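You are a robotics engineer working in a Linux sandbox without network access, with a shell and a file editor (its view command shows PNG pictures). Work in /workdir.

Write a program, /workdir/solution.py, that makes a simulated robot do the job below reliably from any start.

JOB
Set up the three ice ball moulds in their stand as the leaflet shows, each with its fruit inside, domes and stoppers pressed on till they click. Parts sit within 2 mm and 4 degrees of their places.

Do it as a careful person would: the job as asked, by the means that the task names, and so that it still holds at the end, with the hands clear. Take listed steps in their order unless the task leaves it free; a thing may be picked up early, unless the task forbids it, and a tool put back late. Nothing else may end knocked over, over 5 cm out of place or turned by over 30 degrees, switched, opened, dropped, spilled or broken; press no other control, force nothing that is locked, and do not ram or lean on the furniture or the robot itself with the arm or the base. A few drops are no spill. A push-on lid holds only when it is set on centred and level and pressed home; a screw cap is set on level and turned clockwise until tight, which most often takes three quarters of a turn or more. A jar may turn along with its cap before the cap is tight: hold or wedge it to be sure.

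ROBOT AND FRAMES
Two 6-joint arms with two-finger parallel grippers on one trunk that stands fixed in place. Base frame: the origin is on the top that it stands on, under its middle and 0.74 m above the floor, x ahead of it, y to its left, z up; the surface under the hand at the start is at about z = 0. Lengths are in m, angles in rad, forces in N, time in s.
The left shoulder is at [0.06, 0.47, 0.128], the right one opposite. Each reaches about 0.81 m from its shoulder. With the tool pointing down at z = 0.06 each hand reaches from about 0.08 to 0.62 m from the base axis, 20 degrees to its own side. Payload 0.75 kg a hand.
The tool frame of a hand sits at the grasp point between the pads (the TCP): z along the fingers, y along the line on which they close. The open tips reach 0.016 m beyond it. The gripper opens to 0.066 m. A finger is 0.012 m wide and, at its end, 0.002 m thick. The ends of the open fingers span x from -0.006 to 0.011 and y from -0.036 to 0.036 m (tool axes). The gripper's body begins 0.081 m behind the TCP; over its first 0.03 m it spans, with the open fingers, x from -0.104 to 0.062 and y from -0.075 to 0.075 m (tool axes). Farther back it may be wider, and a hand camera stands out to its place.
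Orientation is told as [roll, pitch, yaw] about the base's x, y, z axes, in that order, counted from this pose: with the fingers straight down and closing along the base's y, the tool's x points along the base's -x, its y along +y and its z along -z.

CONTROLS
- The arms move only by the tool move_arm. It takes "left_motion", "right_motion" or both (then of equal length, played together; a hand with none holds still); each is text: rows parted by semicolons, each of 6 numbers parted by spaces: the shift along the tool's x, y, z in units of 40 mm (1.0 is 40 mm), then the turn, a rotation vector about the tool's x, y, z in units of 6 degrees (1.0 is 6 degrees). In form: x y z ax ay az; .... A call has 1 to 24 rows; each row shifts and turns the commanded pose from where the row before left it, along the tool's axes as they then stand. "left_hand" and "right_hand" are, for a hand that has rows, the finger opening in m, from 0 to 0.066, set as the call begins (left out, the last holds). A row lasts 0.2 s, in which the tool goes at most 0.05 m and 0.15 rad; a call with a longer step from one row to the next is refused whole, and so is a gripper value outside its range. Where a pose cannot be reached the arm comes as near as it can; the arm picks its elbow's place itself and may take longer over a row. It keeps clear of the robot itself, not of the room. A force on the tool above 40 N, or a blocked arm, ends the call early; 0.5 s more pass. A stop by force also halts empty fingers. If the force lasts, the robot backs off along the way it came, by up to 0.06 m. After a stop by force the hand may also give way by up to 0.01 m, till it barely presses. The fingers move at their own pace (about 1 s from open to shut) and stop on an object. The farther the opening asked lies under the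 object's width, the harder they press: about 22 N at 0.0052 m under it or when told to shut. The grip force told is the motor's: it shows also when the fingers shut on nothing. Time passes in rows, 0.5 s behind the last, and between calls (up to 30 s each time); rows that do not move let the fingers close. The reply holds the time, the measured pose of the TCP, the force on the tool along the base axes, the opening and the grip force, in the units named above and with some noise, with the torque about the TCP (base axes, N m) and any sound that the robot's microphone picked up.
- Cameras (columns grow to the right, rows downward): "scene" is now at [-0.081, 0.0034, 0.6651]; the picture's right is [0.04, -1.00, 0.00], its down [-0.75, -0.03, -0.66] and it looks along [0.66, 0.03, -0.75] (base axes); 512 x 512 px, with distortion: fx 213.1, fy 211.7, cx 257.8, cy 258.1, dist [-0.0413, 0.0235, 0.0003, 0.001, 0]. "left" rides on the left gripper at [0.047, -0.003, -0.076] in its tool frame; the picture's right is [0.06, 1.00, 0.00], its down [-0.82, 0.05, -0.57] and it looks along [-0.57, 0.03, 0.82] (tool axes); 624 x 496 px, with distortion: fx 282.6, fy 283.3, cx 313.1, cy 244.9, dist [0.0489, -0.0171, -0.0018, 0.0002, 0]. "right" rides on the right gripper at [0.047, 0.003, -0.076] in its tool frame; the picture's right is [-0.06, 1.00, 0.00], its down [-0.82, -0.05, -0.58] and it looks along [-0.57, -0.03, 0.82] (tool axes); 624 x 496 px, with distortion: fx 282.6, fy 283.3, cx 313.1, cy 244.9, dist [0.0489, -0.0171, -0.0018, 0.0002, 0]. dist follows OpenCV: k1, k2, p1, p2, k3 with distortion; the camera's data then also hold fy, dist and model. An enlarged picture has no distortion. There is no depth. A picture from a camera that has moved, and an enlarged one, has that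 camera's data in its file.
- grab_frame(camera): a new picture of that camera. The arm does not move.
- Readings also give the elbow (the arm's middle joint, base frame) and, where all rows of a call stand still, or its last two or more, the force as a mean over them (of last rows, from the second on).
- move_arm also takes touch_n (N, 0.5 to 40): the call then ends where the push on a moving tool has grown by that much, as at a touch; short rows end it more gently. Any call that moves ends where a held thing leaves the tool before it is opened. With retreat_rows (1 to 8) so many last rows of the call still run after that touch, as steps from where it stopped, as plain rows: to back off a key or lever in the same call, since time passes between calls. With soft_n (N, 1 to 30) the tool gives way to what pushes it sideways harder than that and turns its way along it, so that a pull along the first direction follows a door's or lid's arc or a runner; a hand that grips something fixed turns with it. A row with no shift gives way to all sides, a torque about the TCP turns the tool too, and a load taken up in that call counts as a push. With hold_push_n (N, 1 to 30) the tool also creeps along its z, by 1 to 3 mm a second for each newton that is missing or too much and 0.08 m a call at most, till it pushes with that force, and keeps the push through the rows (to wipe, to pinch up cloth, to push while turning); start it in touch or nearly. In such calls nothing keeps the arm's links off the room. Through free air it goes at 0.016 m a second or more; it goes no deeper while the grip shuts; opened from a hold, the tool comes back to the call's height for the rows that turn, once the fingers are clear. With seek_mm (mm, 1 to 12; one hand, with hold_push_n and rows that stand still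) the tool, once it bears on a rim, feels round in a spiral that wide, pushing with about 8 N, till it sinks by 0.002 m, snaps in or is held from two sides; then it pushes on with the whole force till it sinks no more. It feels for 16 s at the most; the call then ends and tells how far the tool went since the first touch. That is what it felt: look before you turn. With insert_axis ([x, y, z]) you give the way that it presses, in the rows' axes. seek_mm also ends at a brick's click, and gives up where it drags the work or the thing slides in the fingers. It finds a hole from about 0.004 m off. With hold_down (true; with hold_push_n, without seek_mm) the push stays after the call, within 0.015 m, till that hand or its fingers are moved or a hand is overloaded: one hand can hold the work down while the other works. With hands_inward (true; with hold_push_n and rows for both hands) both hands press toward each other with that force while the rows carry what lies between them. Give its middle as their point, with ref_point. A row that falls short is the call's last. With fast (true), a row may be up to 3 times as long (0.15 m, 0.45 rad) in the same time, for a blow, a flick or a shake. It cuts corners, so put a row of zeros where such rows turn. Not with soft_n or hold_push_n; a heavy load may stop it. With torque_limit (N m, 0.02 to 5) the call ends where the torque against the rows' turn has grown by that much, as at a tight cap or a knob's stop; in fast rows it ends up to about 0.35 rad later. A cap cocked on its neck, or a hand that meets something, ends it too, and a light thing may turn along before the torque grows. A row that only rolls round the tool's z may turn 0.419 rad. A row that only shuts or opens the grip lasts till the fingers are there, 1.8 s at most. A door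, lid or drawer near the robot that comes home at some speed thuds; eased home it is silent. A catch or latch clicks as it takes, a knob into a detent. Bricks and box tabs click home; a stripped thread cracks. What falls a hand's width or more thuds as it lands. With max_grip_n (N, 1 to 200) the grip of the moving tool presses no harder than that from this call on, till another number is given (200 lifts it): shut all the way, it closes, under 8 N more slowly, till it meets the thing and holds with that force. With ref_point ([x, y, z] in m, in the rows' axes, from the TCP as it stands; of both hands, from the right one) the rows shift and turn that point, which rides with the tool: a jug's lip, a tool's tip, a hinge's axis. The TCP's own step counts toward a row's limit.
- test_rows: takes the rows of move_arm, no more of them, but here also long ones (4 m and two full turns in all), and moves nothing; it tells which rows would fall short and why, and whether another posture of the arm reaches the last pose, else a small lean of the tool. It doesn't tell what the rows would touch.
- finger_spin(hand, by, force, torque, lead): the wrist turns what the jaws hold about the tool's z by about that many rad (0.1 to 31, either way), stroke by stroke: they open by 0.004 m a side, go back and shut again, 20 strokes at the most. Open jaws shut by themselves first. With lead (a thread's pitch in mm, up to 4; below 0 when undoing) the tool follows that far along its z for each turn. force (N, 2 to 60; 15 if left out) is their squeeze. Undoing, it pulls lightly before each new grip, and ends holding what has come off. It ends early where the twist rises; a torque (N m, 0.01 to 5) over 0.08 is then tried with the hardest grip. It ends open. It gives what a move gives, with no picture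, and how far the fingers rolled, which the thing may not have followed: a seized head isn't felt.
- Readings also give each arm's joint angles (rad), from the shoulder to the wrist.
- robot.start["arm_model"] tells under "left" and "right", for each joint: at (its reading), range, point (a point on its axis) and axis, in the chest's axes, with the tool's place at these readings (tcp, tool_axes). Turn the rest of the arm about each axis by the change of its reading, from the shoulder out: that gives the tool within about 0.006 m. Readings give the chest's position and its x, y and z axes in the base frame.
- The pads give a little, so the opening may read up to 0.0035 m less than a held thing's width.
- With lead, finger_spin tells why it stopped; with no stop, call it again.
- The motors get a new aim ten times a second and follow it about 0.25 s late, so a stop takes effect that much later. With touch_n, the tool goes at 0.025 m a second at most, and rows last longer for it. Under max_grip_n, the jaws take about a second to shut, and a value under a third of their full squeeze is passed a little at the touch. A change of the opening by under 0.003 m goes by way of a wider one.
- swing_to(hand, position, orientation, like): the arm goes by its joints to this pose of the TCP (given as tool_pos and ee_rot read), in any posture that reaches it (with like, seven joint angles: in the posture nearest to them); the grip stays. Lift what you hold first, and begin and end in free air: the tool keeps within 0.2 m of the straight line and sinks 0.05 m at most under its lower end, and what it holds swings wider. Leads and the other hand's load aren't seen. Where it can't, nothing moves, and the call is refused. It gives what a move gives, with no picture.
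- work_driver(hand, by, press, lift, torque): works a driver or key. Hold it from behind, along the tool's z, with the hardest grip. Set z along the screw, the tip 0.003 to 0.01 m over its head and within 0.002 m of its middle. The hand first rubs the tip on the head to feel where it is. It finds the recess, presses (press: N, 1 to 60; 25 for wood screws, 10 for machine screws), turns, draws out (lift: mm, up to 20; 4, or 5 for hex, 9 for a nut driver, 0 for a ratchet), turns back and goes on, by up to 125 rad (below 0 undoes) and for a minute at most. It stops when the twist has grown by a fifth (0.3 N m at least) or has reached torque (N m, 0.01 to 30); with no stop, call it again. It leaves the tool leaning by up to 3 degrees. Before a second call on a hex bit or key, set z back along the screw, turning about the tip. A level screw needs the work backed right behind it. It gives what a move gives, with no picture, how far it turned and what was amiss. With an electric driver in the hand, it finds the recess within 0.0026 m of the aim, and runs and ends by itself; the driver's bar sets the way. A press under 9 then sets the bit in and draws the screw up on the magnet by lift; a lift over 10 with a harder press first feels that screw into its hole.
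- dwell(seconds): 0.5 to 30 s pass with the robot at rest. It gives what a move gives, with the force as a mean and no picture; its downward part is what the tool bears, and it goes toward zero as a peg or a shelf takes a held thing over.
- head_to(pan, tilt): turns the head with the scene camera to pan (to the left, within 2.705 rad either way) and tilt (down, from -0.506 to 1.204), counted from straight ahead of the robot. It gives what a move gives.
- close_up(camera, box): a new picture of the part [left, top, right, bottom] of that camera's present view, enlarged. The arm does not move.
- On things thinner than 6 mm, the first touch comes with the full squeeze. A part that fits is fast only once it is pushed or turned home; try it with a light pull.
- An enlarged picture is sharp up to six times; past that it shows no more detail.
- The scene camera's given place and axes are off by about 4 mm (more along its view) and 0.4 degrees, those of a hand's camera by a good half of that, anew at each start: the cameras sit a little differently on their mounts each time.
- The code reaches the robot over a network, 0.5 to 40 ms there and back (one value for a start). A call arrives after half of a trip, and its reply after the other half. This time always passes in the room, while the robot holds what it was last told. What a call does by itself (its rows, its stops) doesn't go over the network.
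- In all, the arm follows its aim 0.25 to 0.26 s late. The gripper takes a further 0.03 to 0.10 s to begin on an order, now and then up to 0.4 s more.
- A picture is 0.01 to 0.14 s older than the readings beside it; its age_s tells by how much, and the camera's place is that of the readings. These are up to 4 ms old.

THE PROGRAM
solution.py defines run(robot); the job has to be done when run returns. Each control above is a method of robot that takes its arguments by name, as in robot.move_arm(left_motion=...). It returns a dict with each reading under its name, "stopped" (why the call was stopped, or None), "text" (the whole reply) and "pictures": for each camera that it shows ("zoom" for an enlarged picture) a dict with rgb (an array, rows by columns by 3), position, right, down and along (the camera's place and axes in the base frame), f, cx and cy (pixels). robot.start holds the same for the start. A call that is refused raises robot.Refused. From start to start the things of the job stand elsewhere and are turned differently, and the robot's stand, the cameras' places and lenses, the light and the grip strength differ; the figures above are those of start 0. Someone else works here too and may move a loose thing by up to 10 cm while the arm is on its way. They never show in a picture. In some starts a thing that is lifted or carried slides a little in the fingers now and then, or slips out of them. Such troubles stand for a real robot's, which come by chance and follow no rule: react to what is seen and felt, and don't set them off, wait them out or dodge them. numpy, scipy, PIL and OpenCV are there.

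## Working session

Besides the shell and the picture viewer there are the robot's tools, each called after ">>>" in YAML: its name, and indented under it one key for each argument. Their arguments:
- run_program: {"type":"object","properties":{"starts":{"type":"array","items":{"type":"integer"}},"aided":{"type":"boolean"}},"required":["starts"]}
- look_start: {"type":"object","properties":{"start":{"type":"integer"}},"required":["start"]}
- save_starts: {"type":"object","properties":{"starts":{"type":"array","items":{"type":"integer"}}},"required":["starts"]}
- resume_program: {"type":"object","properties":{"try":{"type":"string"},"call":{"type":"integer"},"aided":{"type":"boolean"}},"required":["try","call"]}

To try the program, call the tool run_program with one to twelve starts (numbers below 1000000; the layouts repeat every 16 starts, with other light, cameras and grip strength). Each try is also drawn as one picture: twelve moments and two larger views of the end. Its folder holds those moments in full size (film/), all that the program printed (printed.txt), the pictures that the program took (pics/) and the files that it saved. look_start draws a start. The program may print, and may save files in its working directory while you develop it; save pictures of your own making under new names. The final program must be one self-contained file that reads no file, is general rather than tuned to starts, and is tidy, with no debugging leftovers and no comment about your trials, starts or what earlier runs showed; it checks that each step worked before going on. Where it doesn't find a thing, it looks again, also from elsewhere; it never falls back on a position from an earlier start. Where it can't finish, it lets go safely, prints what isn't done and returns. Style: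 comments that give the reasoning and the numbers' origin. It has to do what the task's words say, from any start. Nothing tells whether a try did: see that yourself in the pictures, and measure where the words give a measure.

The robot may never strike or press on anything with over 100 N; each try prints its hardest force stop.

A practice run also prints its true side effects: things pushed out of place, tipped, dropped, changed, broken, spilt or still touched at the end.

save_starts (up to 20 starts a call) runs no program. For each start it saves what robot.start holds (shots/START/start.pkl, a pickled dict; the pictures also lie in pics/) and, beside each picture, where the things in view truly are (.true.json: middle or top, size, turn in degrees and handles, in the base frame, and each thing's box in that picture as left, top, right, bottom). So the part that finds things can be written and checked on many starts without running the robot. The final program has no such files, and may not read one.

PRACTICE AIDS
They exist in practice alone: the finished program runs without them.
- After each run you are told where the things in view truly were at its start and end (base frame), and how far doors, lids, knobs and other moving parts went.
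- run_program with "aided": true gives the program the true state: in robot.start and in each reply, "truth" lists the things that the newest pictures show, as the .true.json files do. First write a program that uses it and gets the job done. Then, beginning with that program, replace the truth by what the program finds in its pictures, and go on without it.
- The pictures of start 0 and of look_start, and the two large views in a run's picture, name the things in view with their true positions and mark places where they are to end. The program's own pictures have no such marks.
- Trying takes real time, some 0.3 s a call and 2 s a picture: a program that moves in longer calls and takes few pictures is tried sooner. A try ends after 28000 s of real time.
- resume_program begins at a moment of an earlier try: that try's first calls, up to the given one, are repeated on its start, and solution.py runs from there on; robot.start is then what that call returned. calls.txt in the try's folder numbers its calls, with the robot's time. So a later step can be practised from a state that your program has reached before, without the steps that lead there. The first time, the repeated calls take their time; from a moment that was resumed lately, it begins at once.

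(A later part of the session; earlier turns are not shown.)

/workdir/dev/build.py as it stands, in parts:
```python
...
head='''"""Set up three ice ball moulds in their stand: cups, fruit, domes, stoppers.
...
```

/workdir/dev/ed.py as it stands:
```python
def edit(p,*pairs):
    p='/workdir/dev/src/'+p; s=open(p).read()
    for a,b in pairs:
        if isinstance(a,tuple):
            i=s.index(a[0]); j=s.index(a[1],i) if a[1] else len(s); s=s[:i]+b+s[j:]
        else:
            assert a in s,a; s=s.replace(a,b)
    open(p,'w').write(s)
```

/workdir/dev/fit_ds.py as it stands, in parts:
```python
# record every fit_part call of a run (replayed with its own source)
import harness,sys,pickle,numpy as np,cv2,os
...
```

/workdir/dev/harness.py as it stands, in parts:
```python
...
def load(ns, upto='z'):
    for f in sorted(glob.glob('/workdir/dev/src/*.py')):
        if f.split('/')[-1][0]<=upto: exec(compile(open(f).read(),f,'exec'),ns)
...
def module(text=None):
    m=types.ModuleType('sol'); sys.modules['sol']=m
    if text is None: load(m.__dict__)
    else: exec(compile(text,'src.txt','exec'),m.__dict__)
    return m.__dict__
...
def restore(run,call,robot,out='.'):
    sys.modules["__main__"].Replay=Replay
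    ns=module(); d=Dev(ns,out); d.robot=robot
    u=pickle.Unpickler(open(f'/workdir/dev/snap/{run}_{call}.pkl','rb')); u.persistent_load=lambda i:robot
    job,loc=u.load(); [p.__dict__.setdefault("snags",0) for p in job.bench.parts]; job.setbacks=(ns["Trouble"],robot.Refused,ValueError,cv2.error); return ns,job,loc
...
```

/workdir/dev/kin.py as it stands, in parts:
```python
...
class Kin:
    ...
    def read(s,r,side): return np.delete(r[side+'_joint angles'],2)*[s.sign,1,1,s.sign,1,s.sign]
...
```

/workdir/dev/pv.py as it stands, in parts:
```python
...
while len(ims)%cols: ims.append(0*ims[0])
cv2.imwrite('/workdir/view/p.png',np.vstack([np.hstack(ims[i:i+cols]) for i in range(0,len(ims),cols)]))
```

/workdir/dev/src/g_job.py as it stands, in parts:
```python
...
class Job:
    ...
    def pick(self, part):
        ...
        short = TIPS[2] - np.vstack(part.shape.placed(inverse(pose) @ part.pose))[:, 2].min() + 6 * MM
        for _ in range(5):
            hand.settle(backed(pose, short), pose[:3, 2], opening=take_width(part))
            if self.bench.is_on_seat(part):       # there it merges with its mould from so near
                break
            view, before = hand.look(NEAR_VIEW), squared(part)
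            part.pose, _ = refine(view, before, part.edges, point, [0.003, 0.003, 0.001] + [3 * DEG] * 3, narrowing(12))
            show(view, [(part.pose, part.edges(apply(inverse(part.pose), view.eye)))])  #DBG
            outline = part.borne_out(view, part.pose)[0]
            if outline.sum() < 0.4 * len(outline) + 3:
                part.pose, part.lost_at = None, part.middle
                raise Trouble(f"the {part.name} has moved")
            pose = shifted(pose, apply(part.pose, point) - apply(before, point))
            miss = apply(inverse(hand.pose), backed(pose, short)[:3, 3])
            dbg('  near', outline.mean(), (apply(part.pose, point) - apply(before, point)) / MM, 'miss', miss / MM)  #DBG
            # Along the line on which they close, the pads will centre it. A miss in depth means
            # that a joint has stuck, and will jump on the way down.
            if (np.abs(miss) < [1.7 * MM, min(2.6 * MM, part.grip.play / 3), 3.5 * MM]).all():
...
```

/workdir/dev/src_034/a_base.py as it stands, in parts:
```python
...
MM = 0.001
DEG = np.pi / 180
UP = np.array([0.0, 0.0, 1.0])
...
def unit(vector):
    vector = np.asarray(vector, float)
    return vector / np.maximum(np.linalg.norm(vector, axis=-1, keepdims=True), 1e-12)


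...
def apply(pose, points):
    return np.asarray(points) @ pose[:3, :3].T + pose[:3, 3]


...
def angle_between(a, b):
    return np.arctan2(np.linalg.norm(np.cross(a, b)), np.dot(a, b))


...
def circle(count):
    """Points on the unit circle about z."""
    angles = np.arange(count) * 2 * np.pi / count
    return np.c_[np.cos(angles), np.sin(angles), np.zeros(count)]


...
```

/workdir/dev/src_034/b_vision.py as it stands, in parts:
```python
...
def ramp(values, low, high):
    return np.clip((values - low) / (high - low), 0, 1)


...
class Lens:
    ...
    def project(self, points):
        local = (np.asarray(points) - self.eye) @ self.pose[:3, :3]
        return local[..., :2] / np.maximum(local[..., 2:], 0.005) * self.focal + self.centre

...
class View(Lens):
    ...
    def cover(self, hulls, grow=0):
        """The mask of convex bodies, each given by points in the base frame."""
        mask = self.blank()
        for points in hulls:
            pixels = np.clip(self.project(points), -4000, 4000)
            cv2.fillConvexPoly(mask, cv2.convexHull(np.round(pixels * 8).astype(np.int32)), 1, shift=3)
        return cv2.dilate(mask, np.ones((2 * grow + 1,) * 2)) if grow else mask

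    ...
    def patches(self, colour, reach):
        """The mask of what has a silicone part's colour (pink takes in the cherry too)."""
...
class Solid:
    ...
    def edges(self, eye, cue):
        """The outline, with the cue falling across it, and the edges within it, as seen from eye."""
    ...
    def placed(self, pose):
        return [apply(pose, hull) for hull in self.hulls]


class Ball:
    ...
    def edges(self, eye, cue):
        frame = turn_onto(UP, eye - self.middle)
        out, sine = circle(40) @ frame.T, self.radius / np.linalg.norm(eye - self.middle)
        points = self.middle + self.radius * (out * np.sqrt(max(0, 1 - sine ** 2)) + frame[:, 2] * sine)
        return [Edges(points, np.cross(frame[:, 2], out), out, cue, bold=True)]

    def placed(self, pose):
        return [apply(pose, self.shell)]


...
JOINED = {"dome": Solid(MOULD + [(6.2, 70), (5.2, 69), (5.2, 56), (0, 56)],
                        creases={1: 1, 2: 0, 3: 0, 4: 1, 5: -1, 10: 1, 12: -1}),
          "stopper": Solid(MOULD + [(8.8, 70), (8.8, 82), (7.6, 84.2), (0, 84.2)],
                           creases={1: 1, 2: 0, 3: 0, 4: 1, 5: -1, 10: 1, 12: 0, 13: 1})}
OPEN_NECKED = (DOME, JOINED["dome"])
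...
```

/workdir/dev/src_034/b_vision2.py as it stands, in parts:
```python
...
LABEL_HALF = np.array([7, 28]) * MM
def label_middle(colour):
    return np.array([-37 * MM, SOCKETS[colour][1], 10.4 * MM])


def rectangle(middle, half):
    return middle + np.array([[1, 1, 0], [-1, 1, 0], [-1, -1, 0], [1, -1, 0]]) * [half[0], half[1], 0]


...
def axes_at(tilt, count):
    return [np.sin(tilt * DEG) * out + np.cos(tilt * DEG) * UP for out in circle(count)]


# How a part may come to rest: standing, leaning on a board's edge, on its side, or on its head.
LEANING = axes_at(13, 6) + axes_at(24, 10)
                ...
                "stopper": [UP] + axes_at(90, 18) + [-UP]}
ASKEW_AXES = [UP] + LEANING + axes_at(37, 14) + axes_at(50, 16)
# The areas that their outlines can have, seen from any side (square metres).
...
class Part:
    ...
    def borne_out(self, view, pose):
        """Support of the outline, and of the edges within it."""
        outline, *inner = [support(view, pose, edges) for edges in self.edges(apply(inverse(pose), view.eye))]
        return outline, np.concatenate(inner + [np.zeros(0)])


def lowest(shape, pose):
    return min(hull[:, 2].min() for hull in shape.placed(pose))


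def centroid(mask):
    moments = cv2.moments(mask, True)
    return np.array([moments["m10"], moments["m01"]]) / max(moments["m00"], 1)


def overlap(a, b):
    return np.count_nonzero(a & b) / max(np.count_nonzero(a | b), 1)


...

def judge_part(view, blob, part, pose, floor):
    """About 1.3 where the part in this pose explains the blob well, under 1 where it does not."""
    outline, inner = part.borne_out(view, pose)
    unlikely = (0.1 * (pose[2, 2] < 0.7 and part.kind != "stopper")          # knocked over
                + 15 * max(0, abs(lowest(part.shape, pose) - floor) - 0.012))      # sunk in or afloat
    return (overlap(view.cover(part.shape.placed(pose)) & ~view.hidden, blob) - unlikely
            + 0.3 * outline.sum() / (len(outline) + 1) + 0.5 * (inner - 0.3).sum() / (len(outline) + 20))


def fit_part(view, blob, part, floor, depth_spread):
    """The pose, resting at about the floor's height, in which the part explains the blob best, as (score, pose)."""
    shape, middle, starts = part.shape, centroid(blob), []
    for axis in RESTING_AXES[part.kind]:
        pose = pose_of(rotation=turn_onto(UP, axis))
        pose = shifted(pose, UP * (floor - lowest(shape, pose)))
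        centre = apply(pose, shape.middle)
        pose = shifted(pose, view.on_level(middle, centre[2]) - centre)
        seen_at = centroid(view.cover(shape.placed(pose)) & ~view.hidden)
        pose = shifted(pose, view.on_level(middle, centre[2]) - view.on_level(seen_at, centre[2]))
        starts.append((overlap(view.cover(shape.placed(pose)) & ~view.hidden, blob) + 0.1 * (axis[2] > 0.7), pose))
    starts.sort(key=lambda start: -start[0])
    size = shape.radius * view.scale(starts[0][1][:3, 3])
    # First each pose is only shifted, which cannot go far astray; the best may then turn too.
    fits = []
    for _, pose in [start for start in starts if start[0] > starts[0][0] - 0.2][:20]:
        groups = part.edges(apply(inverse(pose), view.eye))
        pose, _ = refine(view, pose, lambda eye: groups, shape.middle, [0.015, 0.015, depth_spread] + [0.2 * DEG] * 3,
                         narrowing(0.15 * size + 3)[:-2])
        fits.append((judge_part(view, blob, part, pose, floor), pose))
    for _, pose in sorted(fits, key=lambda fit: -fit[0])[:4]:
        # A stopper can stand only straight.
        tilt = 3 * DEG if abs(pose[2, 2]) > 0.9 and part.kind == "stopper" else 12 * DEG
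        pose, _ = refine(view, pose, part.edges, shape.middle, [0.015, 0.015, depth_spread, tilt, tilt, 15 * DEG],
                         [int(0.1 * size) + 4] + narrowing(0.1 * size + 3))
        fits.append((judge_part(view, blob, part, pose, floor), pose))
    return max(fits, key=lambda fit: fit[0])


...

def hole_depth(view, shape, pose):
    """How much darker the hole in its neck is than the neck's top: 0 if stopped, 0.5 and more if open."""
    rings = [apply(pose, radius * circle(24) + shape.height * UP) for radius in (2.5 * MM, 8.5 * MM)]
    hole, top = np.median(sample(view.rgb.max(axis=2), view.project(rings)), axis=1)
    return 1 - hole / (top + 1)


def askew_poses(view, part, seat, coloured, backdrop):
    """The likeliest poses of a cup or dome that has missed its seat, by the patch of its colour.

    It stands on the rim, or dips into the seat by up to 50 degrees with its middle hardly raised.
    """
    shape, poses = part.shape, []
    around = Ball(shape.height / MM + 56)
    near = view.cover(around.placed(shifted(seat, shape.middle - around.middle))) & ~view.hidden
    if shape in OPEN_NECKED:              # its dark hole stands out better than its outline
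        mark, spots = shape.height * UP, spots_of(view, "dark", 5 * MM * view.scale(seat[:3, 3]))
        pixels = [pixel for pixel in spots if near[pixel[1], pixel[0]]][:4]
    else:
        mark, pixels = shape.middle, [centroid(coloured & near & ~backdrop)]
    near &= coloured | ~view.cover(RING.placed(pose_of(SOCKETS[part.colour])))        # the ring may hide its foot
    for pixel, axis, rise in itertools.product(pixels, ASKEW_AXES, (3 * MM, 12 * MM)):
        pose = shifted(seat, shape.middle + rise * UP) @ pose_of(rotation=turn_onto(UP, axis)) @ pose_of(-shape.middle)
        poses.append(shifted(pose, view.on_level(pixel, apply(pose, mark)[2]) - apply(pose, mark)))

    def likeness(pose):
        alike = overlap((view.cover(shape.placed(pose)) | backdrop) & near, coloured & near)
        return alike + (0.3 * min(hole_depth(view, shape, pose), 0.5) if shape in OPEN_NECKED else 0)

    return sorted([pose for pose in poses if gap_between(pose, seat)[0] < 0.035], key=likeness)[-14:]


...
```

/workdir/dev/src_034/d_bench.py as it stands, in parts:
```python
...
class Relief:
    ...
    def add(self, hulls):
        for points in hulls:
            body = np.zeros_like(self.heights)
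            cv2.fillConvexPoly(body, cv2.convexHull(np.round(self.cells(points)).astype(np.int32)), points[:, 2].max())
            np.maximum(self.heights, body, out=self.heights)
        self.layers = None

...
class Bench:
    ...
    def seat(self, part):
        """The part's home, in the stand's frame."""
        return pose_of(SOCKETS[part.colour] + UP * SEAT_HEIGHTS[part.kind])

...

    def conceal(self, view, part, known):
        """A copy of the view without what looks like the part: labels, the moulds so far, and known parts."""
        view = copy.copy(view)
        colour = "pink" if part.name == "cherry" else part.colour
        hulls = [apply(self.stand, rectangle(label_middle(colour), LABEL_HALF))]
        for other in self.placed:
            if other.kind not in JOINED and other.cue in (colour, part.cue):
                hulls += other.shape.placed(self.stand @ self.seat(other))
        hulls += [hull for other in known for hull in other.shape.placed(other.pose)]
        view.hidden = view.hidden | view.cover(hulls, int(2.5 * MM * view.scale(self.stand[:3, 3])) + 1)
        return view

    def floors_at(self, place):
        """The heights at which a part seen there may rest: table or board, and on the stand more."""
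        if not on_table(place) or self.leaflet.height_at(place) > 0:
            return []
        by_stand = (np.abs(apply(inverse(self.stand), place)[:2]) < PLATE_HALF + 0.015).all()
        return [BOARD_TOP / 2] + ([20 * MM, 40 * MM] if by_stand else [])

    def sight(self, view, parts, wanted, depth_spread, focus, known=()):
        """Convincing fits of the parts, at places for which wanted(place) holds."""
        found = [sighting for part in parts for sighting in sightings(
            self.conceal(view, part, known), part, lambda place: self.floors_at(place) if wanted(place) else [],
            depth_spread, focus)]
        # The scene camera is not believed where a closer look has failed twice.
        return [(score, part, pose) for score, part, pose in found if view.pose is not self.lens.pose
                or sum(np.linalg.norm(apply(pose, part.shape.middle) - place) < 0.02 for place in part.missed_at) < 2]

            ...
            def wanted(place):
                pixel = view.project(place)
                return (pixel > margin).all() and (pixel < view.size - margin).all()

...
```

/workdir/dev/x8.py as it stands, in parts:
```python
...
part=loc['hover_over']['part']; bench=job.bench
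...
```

```bash
sleep 500; cat /tmp/fitds.log
```

```text
Looking again: the blue cup slipped out of the fingers.
Looking again: the pink cup slipped out of the fingers.
Looking again: the pink cup slipped out of the fingers.
Looking again: the teal cup slipped out of the fingers.
Looking again: the cherry slipped out of the fingers.
Looking again: the melon ball slipped out of the fingers.
Looking again: the melon ball is not where it was seen.
Looking again: the melon ball is not where it was seen.
Looking again: the grape slipped out of the fingers.
Looking again: the blue dome slipped out of the fingers.
Looking again: the pink dome slipped out of the fingers.
Looking again: the teal dome slipped out of the fingers.
Looking again: the right arm was stopped on its way: it is not where it was sent.
Looking again: the right arm was stopped on its way: it is not where it was sent.
Looking again: the teal dome is nowhere to be seen.
Looking again: the teal dome is not where it was seen.
Looking again: the teal dome is not where it was seen.
Looking again: the teal dome is not where it was seen.
Looking again: the teal dome is not where it was seen.
Looking again: the teal dome is not where it was seen.
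Looking again: the blue stopper slipped out of the fingers.
Looking again: the pink stopper slipped out of the fingers.
031_start16 364
Looking again: the blue cup slipped out of the fingers.
Looking again: the pink cup slipped out of the fingers.
Looking again: the teal cup slipped out of the fingers.
Looking again: the cherry slipped out of the fingers.
Looking again: the melon ball slipped out of the fingers.
Looking again: the grape slipped out of the fingers.
Looking again: the blue dome slipped out of the fingers.
Looking again: the blue dome is not where it was seen.
Looking again: the blue dome is not where it was seen.
Looking again: the blue dome is not where it was seen.
Looking again: the blue dome is not where it was seen.
Looking again: the fingers did not close on the blue dome.
Looking again: the blue dome is nowhere to be seen.
Looking again: the blue dome is not where it was seen.
Looking again: the blue dome is not where it was seen.
Looking again: the pink dome slipped out of the fingers.
Looking again: the teal dome slipped out of the fingers.
Looking again: the pink stopper slipped out of the fingers.
Looking again: the teal stopper slipped out of the fingers.
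031_start13 396
Looking again: the blue cup slipped out of the fingers.
Looking again: the teal cup slipped out of the fingers.
Looking again: the cherry slipped out of the fingers.
Looking again: the grape slipped out of the fingers.
Looking again: the blue dome slipped out of the fingers.
Looking again: the pink dome slipped out of the fingers.
Looking again: the teal dome slipped out of the fingers.
Looking again: the blue stopper slipped out of the fingers.
Looking again: the blue stopper does not come true over its seat.
Looking again: the pink stopper slipped out of the fingers.
Looking again: the teal stopper slipped out of the fingers.
Looking again: the teal stopper does not go in.
Looking again: the teal stopper does not go in.
Looking again: the teal stopper does not go in.
Looking again: the teal stopper does not go in.
Looking again: the teal stopper does not go in.
Looking again: the stand is not where it was seen.
032_start23 125
```

```bash
cd /workdir/dev; cat > fit_lib.py <<'EOF'
import harness,pickle,glob,numpy as np,cv2
def records(pat='*'):
    R=[]
    for f in sorted(glob.glob(f'/workdir/dev/fit/{pat}.pkl')): R+=pickle.load(open(f,'rb'))
    return R
def view_of(ns,r):
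    p=dict(r['pic']); p['rgb']=cv2.imdecode(p['rgb'] if 'rgb' in p else p['png'],1)
    v=ns['View'](p,r['pose']); v.hidden=cv2.imdecode(r['hidden'],0); return v,cv2.imdecode(r['blob'],0)
def label(ns,r):
    p=r['pic']; blob=cv2.imdecode(r['blob'],0); c=ns['centroid'](blob)
    ray=r['pose'][:3,:3]@ns['unit'](np.r_[(c-[p['cx'],p['cy']])/p['f'],1]); best=(0.02,None)
    for t in r['truth'] or []:
        if t['name'].startswith('mould'):
            d=np.linalg.norm(np.cross(ray,t['centre']-r['pose'][:3,3]))
            if d<best[0]: best=(d,t)
    return best[1]
def errors(ns,r,t,res):
    shape=ns['SHAPES'][r['kind']]; m=ns['apply'](res[1],shape.middle)
    return np.linalg.norm(m-t['centre'])*1000, np.degrees(np.arccos(np.clip(res[1][2,2],-1,1)))-t['tilt']
EOF
sleep 520; grep -v Looking /tmp/fitds.log
```

```text
031_start16 364
031_start13 396
032_start23 125
032_start18 406
036_start300 306
036_start301 229
036_start310 41
036_start306 59
036_start312 55
```

```bash
cd /workdir/dev; sleep 200; grep -v Looking /tmp/fitds.log | tail -3; cat > fit_t0.py <<'EOF'
from fit_lib import *
import collections
ns=harness.module(); R=records(); C=collections.defaultdict(list)
for r in R:
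    t=label(ns,r)
    if t is None: C['none',r['kind']].append(r['res'][0]); continue
    if t['name']!='mould '+r['kind']: C['wrong',r['kind']].append(r['res'][0]); continue
    e=errors(ns,r,t,r['res']); ok=abs(e[1])<9 and e[0]<14
    C['odd' if t['tilt']>30 else 'up',r['kind'],'scene' if r['cam']=='scene' else 'hand',ok].append(r['res'][0])
for k in sorted(C,key=str): print(k,len(C[k]),np.percentile(C[k],[0,10,50,90,100]).round(2))
EOF
python3 fit_t0.py
```

```text
036_start323 53
036_start314 384
036_start327 95
('none', 'cup') 42 [0.67 0.74 0.83 0.89 0.92]
('none', 'dome') 7 [0.62 0.63 0.63 0.67 0.69]
('none', 'stopper') 371 [0.38 0.58 0.89 1.11 1.15]
('odd', 'cup', 'hand', np.False_) 133 [0.57 0.69 0.97 1.07 1.28]
('odd', 'cup', 'hand', np.True_) 21 [0.78 0.84 1.   1.13 1.19]
('odd', 'cup', 'scene', np.False_) 114 [0.93 1.02 1.07 1.1  1.11]
('odd', 'cup', 'scene', np.True_) 14 [1.   1.03 1.1  1.22 1.27]
('odd', 'dome', 'hand', np.False_) 44 [0.69 0.8  0.9  0.99 1.06]
('odd', 'dome', 'hand', np.True_) 12 [0.74 0.77 1.02 1.18 1.28]
('odd', 'dome', 'scene', np.False_) 69 [0.73 0.74 0.75 0.79 0.88]
('odd', 'dome', 'scene', np.True_) 35 [0.81 0.81 0.88 1.04 1.38]
('odd', 'stopper', 'hand', np.False_) 4 [0.64 0.64 0.89 1.14 1.14]
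('odd', 'stopper', 'hand', np.True_) 109 [0.77 1.06 1.17 1.21 1.47]
('odd', 'stopper', 'scene', np.False_) 51 [0.99 1.05 1.1  1.13 1.21]
('odd', 'stopper', 'scene', np.True_) 101 [1.02 1.09 1.16 1.2  1.23]
('up', 'cup', 'hand', np.False_) 114 [0.63 0.71 0.87 0.95 1.02]
('up', 'cup', 'hand', np.True_) 55 [0.73 1.19 1.39 1.44 1.53]
('up', 'cup', 'scene', np.False_) 34 [0.76 0.88 1.19 1.26 1.29]
('up', 'cup', 'scene', np.True_) 88 [1.2  1.23 1.3  1.35 1.37]
('up', 'dome', 'hand', np.False_) 2 [0.7  0.7  0.72 0.73 0.74]
('up', 'dome', 'hand', np.True_) 45 [1.25 1.31 1.45 1.53 1.55]
('up', 'dome', 'scene', np.False_) 2 [0.94 0.96 1.02 1.08 1.1 ]
('up', 'dome', 'scene', np.True_) 89 [1.15 1.36 1.47 1.57 1.66]
('up', 'stopper', 'hand', np.False_) 54 [0.74 0.84 1.1  1.16 1.2 ]
('up', 'stopper', 'hand', np.True_) 78 [1.11 1.15 1.2  1.23 1.25]
('up', 'stopper', 'scene', np.False_) 8 [1.13 1.13 1.15 1.2  1.22]
('up', 'stopper', 'scene', np.True_) 108 [1.08 1.15 1.21 1.24 1.25]
('wrong', 'cup') 143 [0.83 0.85 0.92 1.07 1.16]
('wrong', 'dome') 388 [0.63 0.8  0.91 1.12 1.26]
('wrong', 'stopper') 178 [0.55 0.7  0.91 1.07 1.09]
```

```bash
cd /workdir/dev; cat > fit_t1.py <<'EOF'
from fit_lib import *
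import collections,sys,time,os
from multiprocessing import Pool
cv2.setNumThreads(1)
ns=harness.module(); R=records(); G={}
for r in R:
    t=label(ns,r); key=(r['run'],r['n'],r['blob'].tobytes(),r['kind']); G.setdefault(key,(t,[]))[1].append(r)
cases=[];seen=set()
for key,(t,rs) in G.items():
    r=rs[0]; cls='none' if t is None else 'wrong' if t['name']!='mould '+r['kind'] else 'odd' if t['tilt']>30 else 'up'
    k=(r['run'],r['kind'],t and tuple(t['centre']),tuple(np.round(r['pose'][:3,3]/0.02)),int(np.log(len(r['blob']))*2),cls=='none' and r['n'])
    if k not in seen: seen.add(k); cases.append((cls,t,rs))
def one(i):
    cls,t,rs=cases[i]; v,blob=view_of(ns,rs[0]); part=ns['Part'](rs[0]['kind'],rs[0]['colour']); part.lost_at=np.zeros(3); t0=time.process_time()
    res=max((ns['fit_part'](v,blob,part,r['floor'],r['ds']) for r in rs),key=lambda x:x[0])
    return res,(time.process_time()-t0)/len(rs)
def report(idx,results):
    C=collections.defaultdict(list)
    for i,res in zip(idx,results):
        cls,t,rs=cases[i]; r=rs[0]
        if cls in('none','wrong'): C[cls,r['kind']].append(res[0]); continue
        e=errors(ns,r,t,res); C[cls,r['kind'],'scene' if r['cam']=='scene' else 'hand','ok' if abs(e[1])<9 and e[0]<16 else 'BAD'].append(res[0])
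    for k in sorted(C,key=str): print(' '.join(k),len(C[k]),np.percentile(C[k],[0,10,50,90,100]).round(2))
if __name__=='__main__':
    classes=sys.argv[2].split(','); kinds=sys.argv[3].split(',')
    idx=[i for i,c in enumerate(cases) if c[0] in classes and c[2][0]['kind'] in kinds]
    if sys.argv[1]=='old': report(idx,[max((r['res'] for r in cases[i][2]),key=lambda x:x[0]) for i in idx])
    else:
        with Pool(2) as p: out=p.map(one,idx,1)
        report(idx,[o[0] for o in out]); print('time',np.mean([o[1] for o in out])); pickle.dump(dict(zip(idx,[o[0] for o in out])),open(f'/tmp/fit_{sys.argv[1]}.pkl','wb'))
EOF
export OMP_NUM_THREADS=1; python3 fit_t1.py old odd,up,wrong,none cup,dome,stopper
```

```text
none cup 19 [0.69 0.74 0.85 0.91 0.92]
none dome 7 [0.62 0.63 0.63 0.67 0.69]
none stopper 167 [0.42 0.55 0.82 1.12 1.15]
odd cup hand BAD 24 [0.82 0.83 0.98 1.09 1.28]
odd cup hand ok 4 [1.13 1.13 1.14 1.18 1.19]
odd cup scene BAD 2 [0.93 0.95 1.   1.06 1.07]
odd cup scene ok 4 [1.   1.03 1.11 1.23 1.27]
odd dome hand BAD 14 [0.8  0.85 0.91 1.02 1.06]
odd dome hand ok 4 [0.74 0.84 1.14 1.25 1.28]
odd dome scene ok 3 [0.85 0.93 1.25 1.35 1.38]
odd stopper hand BAD 1 [1.14 1.14 1.14 1.14 1.14]
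odd stopper hand ok 73 [1.05 1.14 1.18 1.21 1.47]
odd stopper scene BAD 1 [1.1 1.1 1.1 1.1 1.1]
odd stopper scene ok 38 [1.02 1.09 1.15 1.19 1.23]
up cup hand BAD 44 [0.79 0.9  0.93 0.96 1.02]
up cup hand ok 49 [1.17 1.35 1.39 1.44 1.53]
up cup scene BAD 12 [0.76 0.84 0.9  1.26 1.28]
up cup scene ok 55 [1.22 1.26 1.31 1.35 1.37]
up dome hand ok 43 [1.25 1.35 1.45 1.53 1.55]
up dome scene ok 44 [1.15 1.32 1.46 1.59 1.66]
up stopper hand BAD 16 [0.74 0.83 1.1  1.15 1.17]
up stopper hand ok 47 [1.11 1.17 1.21 1.23 1.25]
up stopper scene BAD 2 [1.13 1.14 1.16 1.18 1.18]
up stopper scene ok 28 [1.08 1.13 1.18 1.22 1.25]
wrong cup 39 [0.85 0.88 0.97 1.09 1.16]
wrong dome 127 [0.63 0.8  0.97 1.18 1.26]
wrong stopper 21 [0.66 0.74 0.79 1.08 1.09]
```

```bash
cd /workdir/dev; cat > /tmp/e.py <<'EOF'
from ed import edit
edit('b_vision2.py',
(("# How a part may come to rest:","ASKEW_AXES"),
'''# How a part usually rests: standing, leaning on a board's edge, on its side, or on its head.
LEANING = axes_at(13, 6) + axes_at(24, 10)
RESTING_AXES = {"cup": [UP] + LEANING + axes_at(90, 10) + [-UP],
                "dome": [UP] + LEANING + axes_at(85, 8) + axes_at(125, 8) + [-UP],
                "stopper": [UP] + axes_at(90, 18) + [-UP]}
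# A cup or dome that has fallen may lean on something any way.
ANY_AXES = [axis for tilt in range(0, 181, 15) for axis in axes_at(tilt, max(1, int(24.5 * np.sin(tilt * DEG))))]
'''),
("""    for axis in RESTING_AXES[part.kind]:
""","""    for axis in RESTING_AXES[part.kind] if part.lost_at is None or part.kind == "stopper" else ANY_AXES:
"""),
(" + 0.1 * (axis[2] > 0.7), pose))"," + 0.1 * (axis[2] > 0.7 and part.lost_at is None), pose))"))
EOF
PYTHONPATH=. python3 /tmp/e.py; export OMP_NUM_THREADS=1; time python3 fit_t1.py v1 odd cup,dome
```

```text
odd cup hand BAD 2 [1.12 1.13 1.17 1.21 1.22]
odd cup hand ok 26 [1.11 1.13 1.16 1.21 1.22]
odd cup scene BAD 1 [0.99 0.99 0.99 0.99 0.99]
odd cup scene ok 5 [1.1  1.1  1.12 1.23 1.27]
odd dome hand BAD 7 [0.94 0.94 1.01 1.09 1.12]
odd dome hand ok 11 [1.   1.   1.16 1.23 1.3 ]
odd dome scene ok 3 [1.11 1.14 1.25 1.35 1.38]
time 0.7277492195424243
real	0m45.458s
user	1m19.076s
sys	0m0.722s
```

```bash
cd /workdir/dev; cat > fit_v.py <<'EOF'
from fit_t1 import *
res=pickle.load(open(f'/tmp/fit_{sys.argv[1]}.pkl','rb')) if sys.argv[1]!='old' else {i:max((r['res'] for r in c[2]),key=lambda x:x[0]) for i,c in enumerate(cases)}
cond=sys.argv[2]; ims=[]
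for i,(s,pose) in res.items():
    cls,t,rs=cases[i]; r=rs[0]; e=errors(ns,r,t,(s,pose)) if t else (99,99); bad=not(abs(e[1])<9 and e[0]<16); kind=r['kind']
    if not eval(cond): continue
    v,blob=view_of(ns,r); part=ns['Part'](r['kind'],r['colour']); c=ns['centroid'](blob); h=max(30,np.sqrt(blob.sum())*0.95); k=110/h
    M=np.array([[k,0,110-k*c[0]],[0,k,110-k*c[1]]]); im=cv2.warpAffine(np.clip(v.rgb*(1-0.4*v.hidden[...,None]),0,255).astype(np.uint8)[...,::-1].copy(),M,(220,220))
    for g in part.edges(ns['apply'](ns['inverse'](pose),v.eye)):
        for p in v.project(ns['apply'](pose,g.points)): cv2.circle(im,tuple(int(x) for x in (M@np.r_[p,1])*8),8,(0,255,255),-1,cv2.LINE_AA,3)
    for y,tx in ((12,f"{i} {r['run'][9:]}:{r['n']} {s:.2f}"),(214,f"{e[0]:.0f}mm {e[1]:.0f}deg of {t and t['tilt']}")):
        cv2.putText(im,tx,(2,y),0,0.45,(0,0,0),3); cv2.putText(im,tx,(2,y),0,0.45,(255,255,255),1)
    ims.append(im)
print(len(ims)); ims=ims[::max(1,len(ims)//18)][:18]
while len(ims)%6: ims.append(0*ims[0])
cv2.imwrite('/workdir/view/p.png',np.vstack([np.hstack(ims[i:i+6]) for i in range(0,len(ims),6)]))
EOF
python3 fit_v.py v1 "bad or s<1.1"
```

```text
14
```

View /workdir/view/p.png

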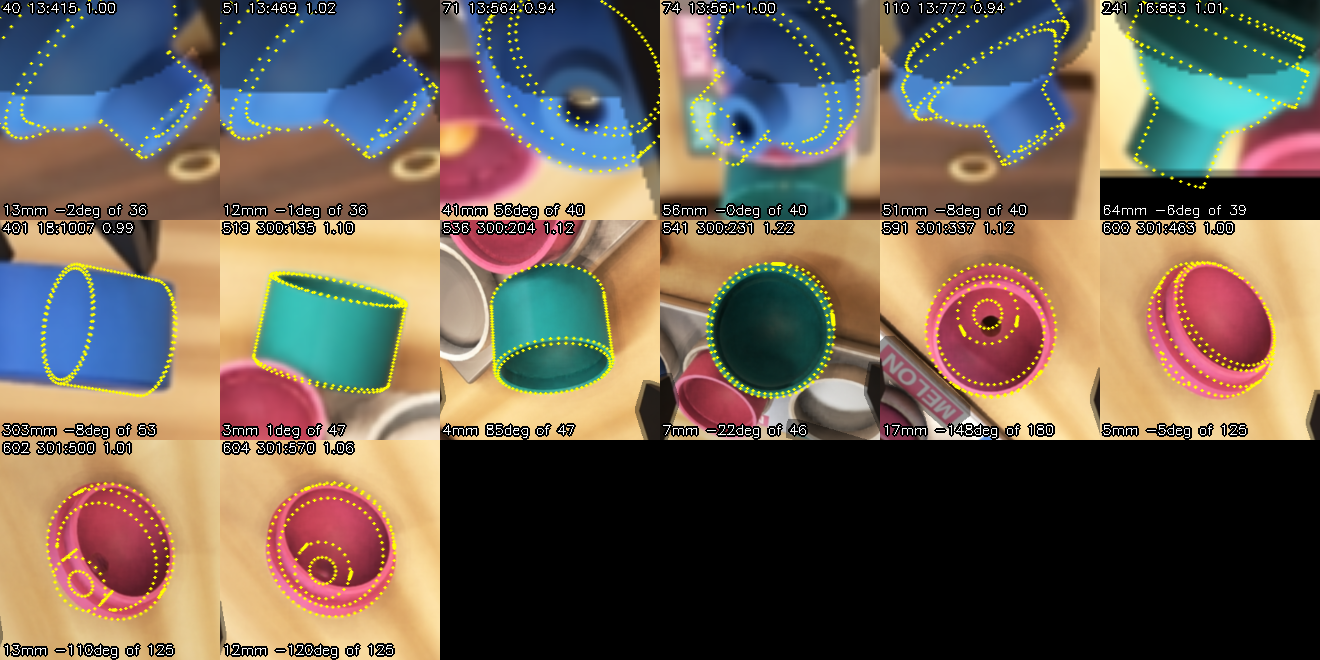

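```bash
cd /workdir/dev; cat > fit_t2.py <<'EOF'
from fit_t1 import *
full=ns['ANY_AXES']; ims=[]
for i in map(int,sys.argv[1:]):
    cls,t,rs=cases[i]; ns['ANY_AXES']=[a for a in full if abs(np.degrees(np.arccos(a[2]))-t['tilt'])<12]
    (s,pose),_=one(i); r=rs[0]; v,blob=view_of(ns,r); part=ns['Part'](r['kind'],r['colour'])
    groups=part.edges(ns['apply'](ns['inverse'](pose),v.eye)); sup=[ns['support'](v,pose,g) for g in groups]
    print(i,round(s,2),np.round(errors(ns,r,t,(s,pose))),'ov',round(ns['overlap'](v.cover(part.shape.placed(pose))&~v.hidden,blob),2),[(len(x),round(x.mean(),2)) for x in sup if len(x)])
    c=ns['centroid'](blob); h=max(30,np.sqrt(blob.sum())*0.72); k=165/h
    M=np.array([[k,0,165-k*c[0]],[0,k,165-k*c[1]]]); im=cv2.warpAffine(np.clip(v.rgb*(1-0.4*v.hidden[...,None]),0,255).astype(np.uint8)[...,::-1].copy(),M,(330,330))
    for g,su in zip(groups,sup):
        P=v.project(ns['apply'](pose,g.points))
        for p,q in zip(P,su if len(su)==len(P) else np.ones(len(P))): cv2.circle(im,tuple(int(x) for x in (M@np.r_[p,1])*8),9,(0,255,0) if q>0.5 else (255,255,0) if q>0.2 else (0,0,0),-1,cv2.LINE_AA,3)
    ims.append(im)
while len(ims)%4: ims.append(0*ims[0])
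cv2.imwrite('/workdir/view/p.png',np.vstack([np.hstack(ims[i:i+4]) for i in range(0,len(ims),4)]))
EOF
python3 fit_t2.py 536 541 591 668 682 684 519
```

```text
536 1.2 [3. 0.] ov 0.98 [(139, np.float64(0.81)), (57, np.float64(0.71))]
541 1.39 [ 4. -1.] ov 0.99 [(56, np.float64(0.91)), (56, np.float64(0.64))]
591 1.29 [ 5. -1.] ov 0.99 [(89, np.float64(0.73)), (60, np.float64(0.83)), (49, np.float64(0.49))]
668 1.09 [19.  0.] ov 0.97 [(84, np.float64(0.75)), (96, np.float64(0.1)), (16, np.float64(0.08))]
682 0.87 [15.  5.] ov 0.71 [(89, np.float64(0.46)), (95, np.float64(0.3)), (22, np.float64(0.49))]
684 1.23 [ 7. -2.] ov 0.88 [(63, np.float64(0.93)), (17, np.float64(0.92)), (20, np.float64(0.47))]
519 1.1 [3. 1.] ov 0.91 [(152, np.float64(0.83)), (52, np.float64(0.47)), (10, np.float64(0.72))]
```

View /workdir/view/p.png

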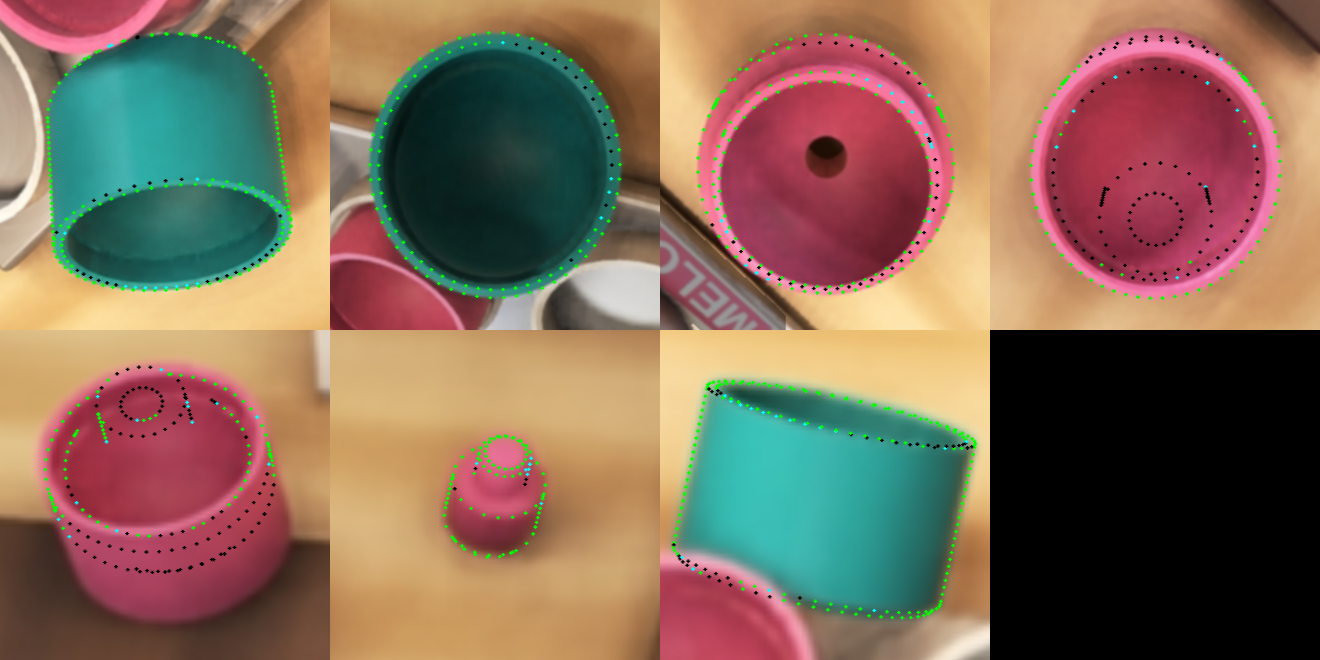

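```bash
cd /workdir/dev; cat > /tmp/e.py <<'EOF'
from ed import edit
edit('b_vision2.py',
("""    shape, middle, starts = part.shape, centroid(blob), []
    for axis in RESTING_AXES[part.kind] if part.lost_at is None or part.kind == "stopper" else ANY_AXES:
""","""    shape, middle, starts = part.shape, centroid(blob), []
    fallen = part.lost_at is not None and part.kind != "stopper"
    for axis in ANY_AXES if fallen else RESTING_AXES[part.kind]:
"""),
("""        starts.append((overlap(view.cover(shape.placed(pose)) & ~view.hidden, blob) + 0.1 * (axis[2] > 0.7 and part.lost_at is None), pose))
""","""        alike = overlap(view.cover(shape.placed(pose)) & ~view.hidden, blob)
        starts.append((alike + 0.1 * (axis[2] > 0.7 and not fallen), pose))
"""),
("> starts[0][0] - 0.2][:20]:","> starts[0][0] - 0.2][:60 if fallen else 20]:"),
("key=lambda fit: -fit[0])[:4]:","key=lambda fit: -fit[0])[:10 if fallen else 4]:"),
("""                + 15 * max(0, abs(lowest(part.shape, pose) - floor) - 0.012))      # sunk in or afloat
""","""                + 15 * max(0, abs(lowest(part.shape, pose) - floor) - 0.012))      # sunk in or afloat
    if part.shape in OPEN_NECKED and pose[:3, 2] @ unit(view.eye - pose[:3, 3]) > 0.6:
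        unlikely += 0.2 * ramp(hole_depth(view, part.shape, pose), 0.3, 0.1)
"""))
s=open('src/b_vision2.py').read()
i=s.index('def hole_depth'); j=s.index('def askew_poses'); h=s[i:j]; s=s[:i]+s[j:]; s=s.replace('def judge_part',h+'def judge_part'); open('src/b_vision2.py','w').write(s)
EOF
PYTHONPATH=. python3 /tmp/e.py; export OMP_NUM_THREADS=1; time python3 fit_t1.py v2 odd,up,wrong,none cup,dome;  python3 fit_v.py v2 "cls=='odd' and (bad or s<1.1) and r['run'][:3]=='036' or cls=='up' and bad and s>1.02 or cls=='wrong' and s>1.12"
```

```text
Still running in the background as job /tmp/bash_jobs.1000/333841dc77b2 (pid 5428).
```

View /workdir/view/p.png

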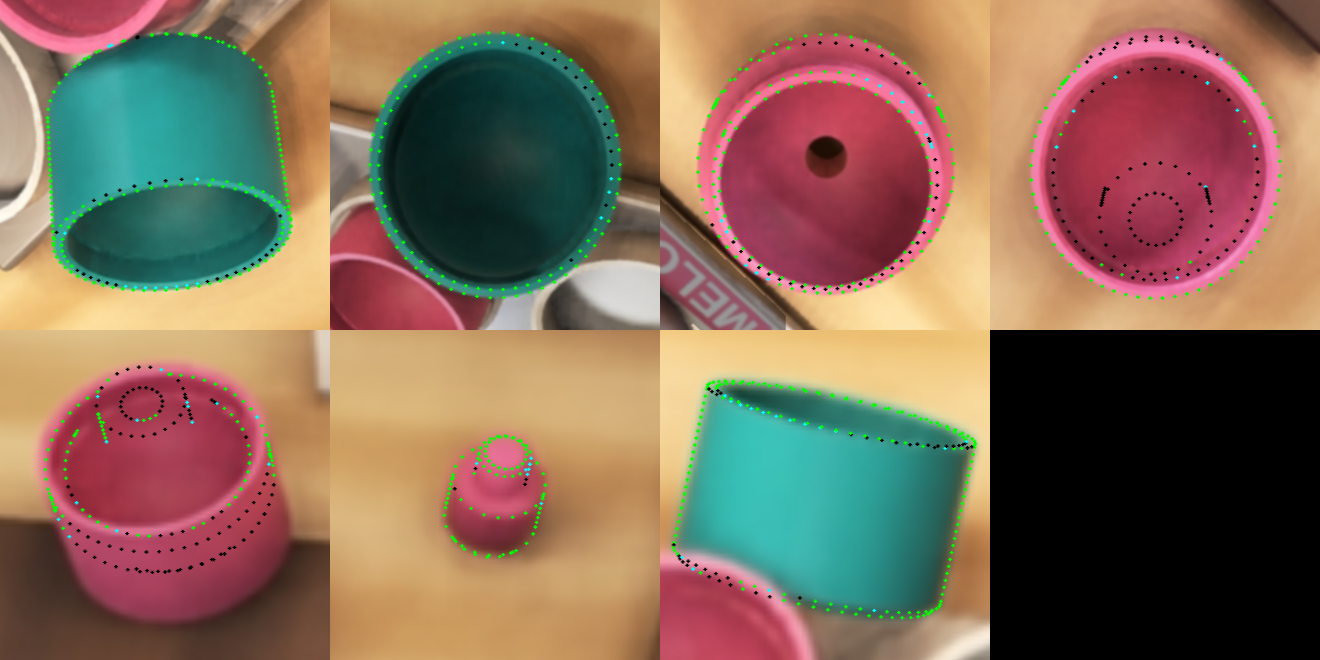

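```bash
cat /tmp/bash_jobs.1000/333841dc77b2/stdout
```

```text
none cup 19 [0.79 0.81 0.9  0.98 1.01]
none dome 7 [0.62 0.62 0.63 0.66 0.67]
odd cup hand BAD 1 [1.39 1.39 1.39 1.39 1.39]
odd cup hand ok 27 [1.11 1.13 1.17 1.21 1.23]
odd cup scene BAD 2 [0.99 1.01 1.08 1.14 1.16]
odd cup scene ok 4 [1.1  1.1  1.12 1.23 1.27]
odd dome hand BAD 6 [0.95 0.96 1.03 1.08 1.11]
odd dome hand ok 12 [1.   1.03 1.16 1.29 1.3 ]
odd dome scene ok 3 [1.11 1.14 1.25 1.37 1.4 ]
up cup hand BAD 46 [0.83 0.91 0.94 0.98 1.53]
up cup hand ok 47 [1.19 1.33 1.39 1.43 1.52]
up cup scene BAD 12 [0.84 0.85 0.96 1.28 1.28]
up cup scene ok 55 [1.23 1.26 1.31 1.35 1.37]
up dome hand ok 43 [1.25 1.35 1.45 1.53 1.55]
up dome scene ok 44 [1.15 1.32 1.46 1.59 1.66]
wrong cup 39 [0.86 0.88 1.   1.1  1.22]
wrong dome 127 [0.61 0.8  1.01 1.23 1.35]
time 1.6938444438269227
61
```

View /workdir/view/p.png

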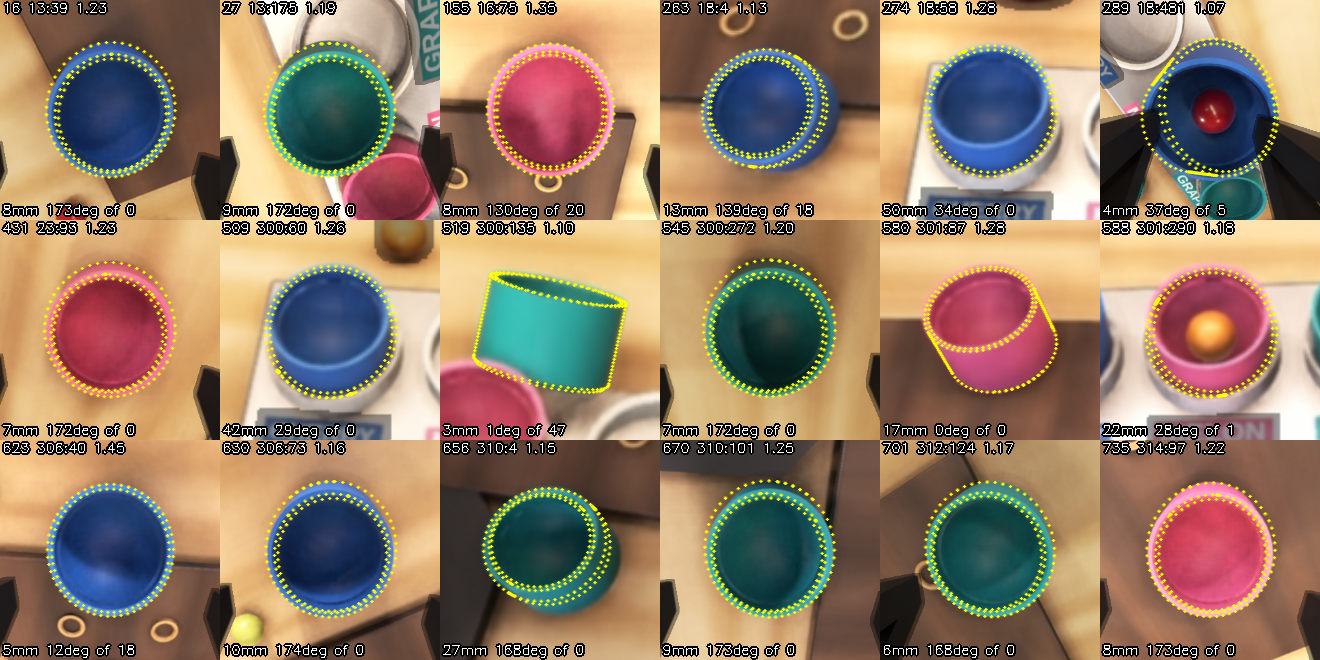

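```bash
cd /workdir/dev; cat > /tmp/e.py <<'EOF'
from ed import edit
edit('b_vision2.py',
("""    unlikely = (0.1 * (pose[2, 2] < 0.7 and part.kind != "stopper")          # knocked over
                + 15 * max(0, abs(lowest(part.shape, pose) - floor) - 0.012))      # sunk in or afloat
""","""    unlikely = 15 * max(0, abs(lowest(part.shape, pose) - floor) - 0.012)          # sunk in or afloat
    if part.kind != "stopper":
        unlikely += 0.1 * ramp(angle_between(pose[:3, 2], UP), 0, 60 * DEG)        # knocked over
"""))
EOF
PYTHONPATH=. python3 /tmp/e.py; python3 fit_v.py old "kind=='stopper' and bad and s>0.9"
```

```text
91
```

View /workdir/view/p.png

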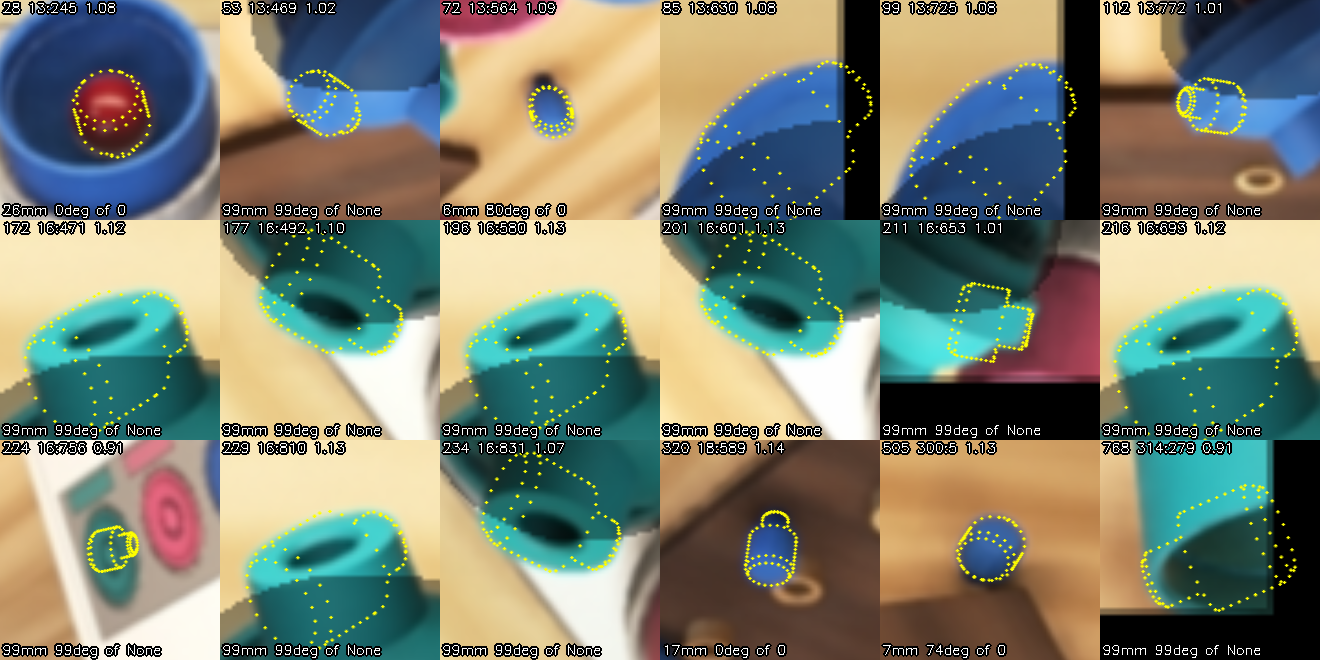

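```bash
cd /workdir/dev; cat x8.py | head -30; cat > /tmp/e.py <<'EOF'
from ed import edit
edit('d_bench.py',
(("    def conceal(self, view, part, known):","    def floors_at"),
'''    def conceal(self, view, part, known=(), whole_label=True):
        """A copy of the view without what looks like the part: labels, the moulds so far, and known parts."""
        view, scale = copy.copy(view), view.scale(self.stand[:3, 3])
        colour, grow = "pink" if part.name == "cherry" else part.colour, int(2.5 * MM * scale) + 1
        label = view.cover([apply(self.stand, rectangle(label_middle(colour), LABEL_HALF))], grow)
        if not whole_label:               # a patch too wide to fit between the letters is something on the label
            disc = cv2.getStructuringElement(cv2.MORPH_ELLIPSE, (int(13 * MM * scale) | 1,) * 2)
            label &= ~cv2.dilate(cv2.morphologyEx(view.patches(colour, 0), cv2.MORPH_OPEN, disc), np.ones((grow, grow)))
        hulls = [hull for other in known for hull in other.shape.placed(other.pose)]
        for other in self.placed:
            if other.kind not in JOINED and other.cue in (colour, part.cue):
                hulls += other.shape.placed(self.stand @ self.seat(other))
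        view.hidden = view.hidden | label | view.cover(hulls, grow)
        return view

'''),
("""            self.conceal(view, part, known), part, lambda place: self.floors_at(place) if wanted(place) else [],
            depth_spread, focus)]
""","""            self.conceal(view, part, known, whole_label=part.kind != "stopper" or part.lost_at is None), part,
            lambda place: self.floors_at(place) if wanted(place) else [], depth_spread, focus)]
"""))
edit('g_job.py',
("            outline = part.borne_out(view, part.pose)[0]\n","            outline = part.borne_out(self.bench.conceal(view, part), part.pose)[0]\n"))
EOF
PYTHONPATH=. python3 /tmp/e.py; OMP_NUM_THREADS=1 python3 harness.py 036_start327 556 559 566 596 >/dev/null; ls snap | grep 036
```

```text
import harness, numpy as np, sys, time
class R:
    class Refused(Exception): pass
    log=[0]
ns,job,loc=harness.restore('033_start24',364,R,'/tmp/rp'); globals().update(ns); ns['dbg']=lambda *a:None
part=loc['hover_over']['part']; bench=job.bench
o=sorted([x for h in job.hands for x in pick_options(bench,h,part)],key=lambda x:x[0])
for c,p,h in o[:4]: print(round(c,1),h.side,round(angle_between(p[:3,2],-squared(part)[:3,2])/DEG))
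c,p,h=o[0]; h.held,h.grasp=part,inverse(p)@squared(part); part.pose=None
t=time.time(); o=sorted(relay_options(bench,bench.relief(),h,job.hands),key=lambda x:x[0]); print(time.time()-t)
for c,p,h in o[:4]:
    q=p@h.grasp; print(round(c,1),q[:3,3].round(3),q[:3,2].round(2),round(angle_between(p[:3,2],-UP)/DEG))
036_start327_556.pkl
036_start327_559.pkl
036_start327_566.pkl
036_start327_596.pkl
```

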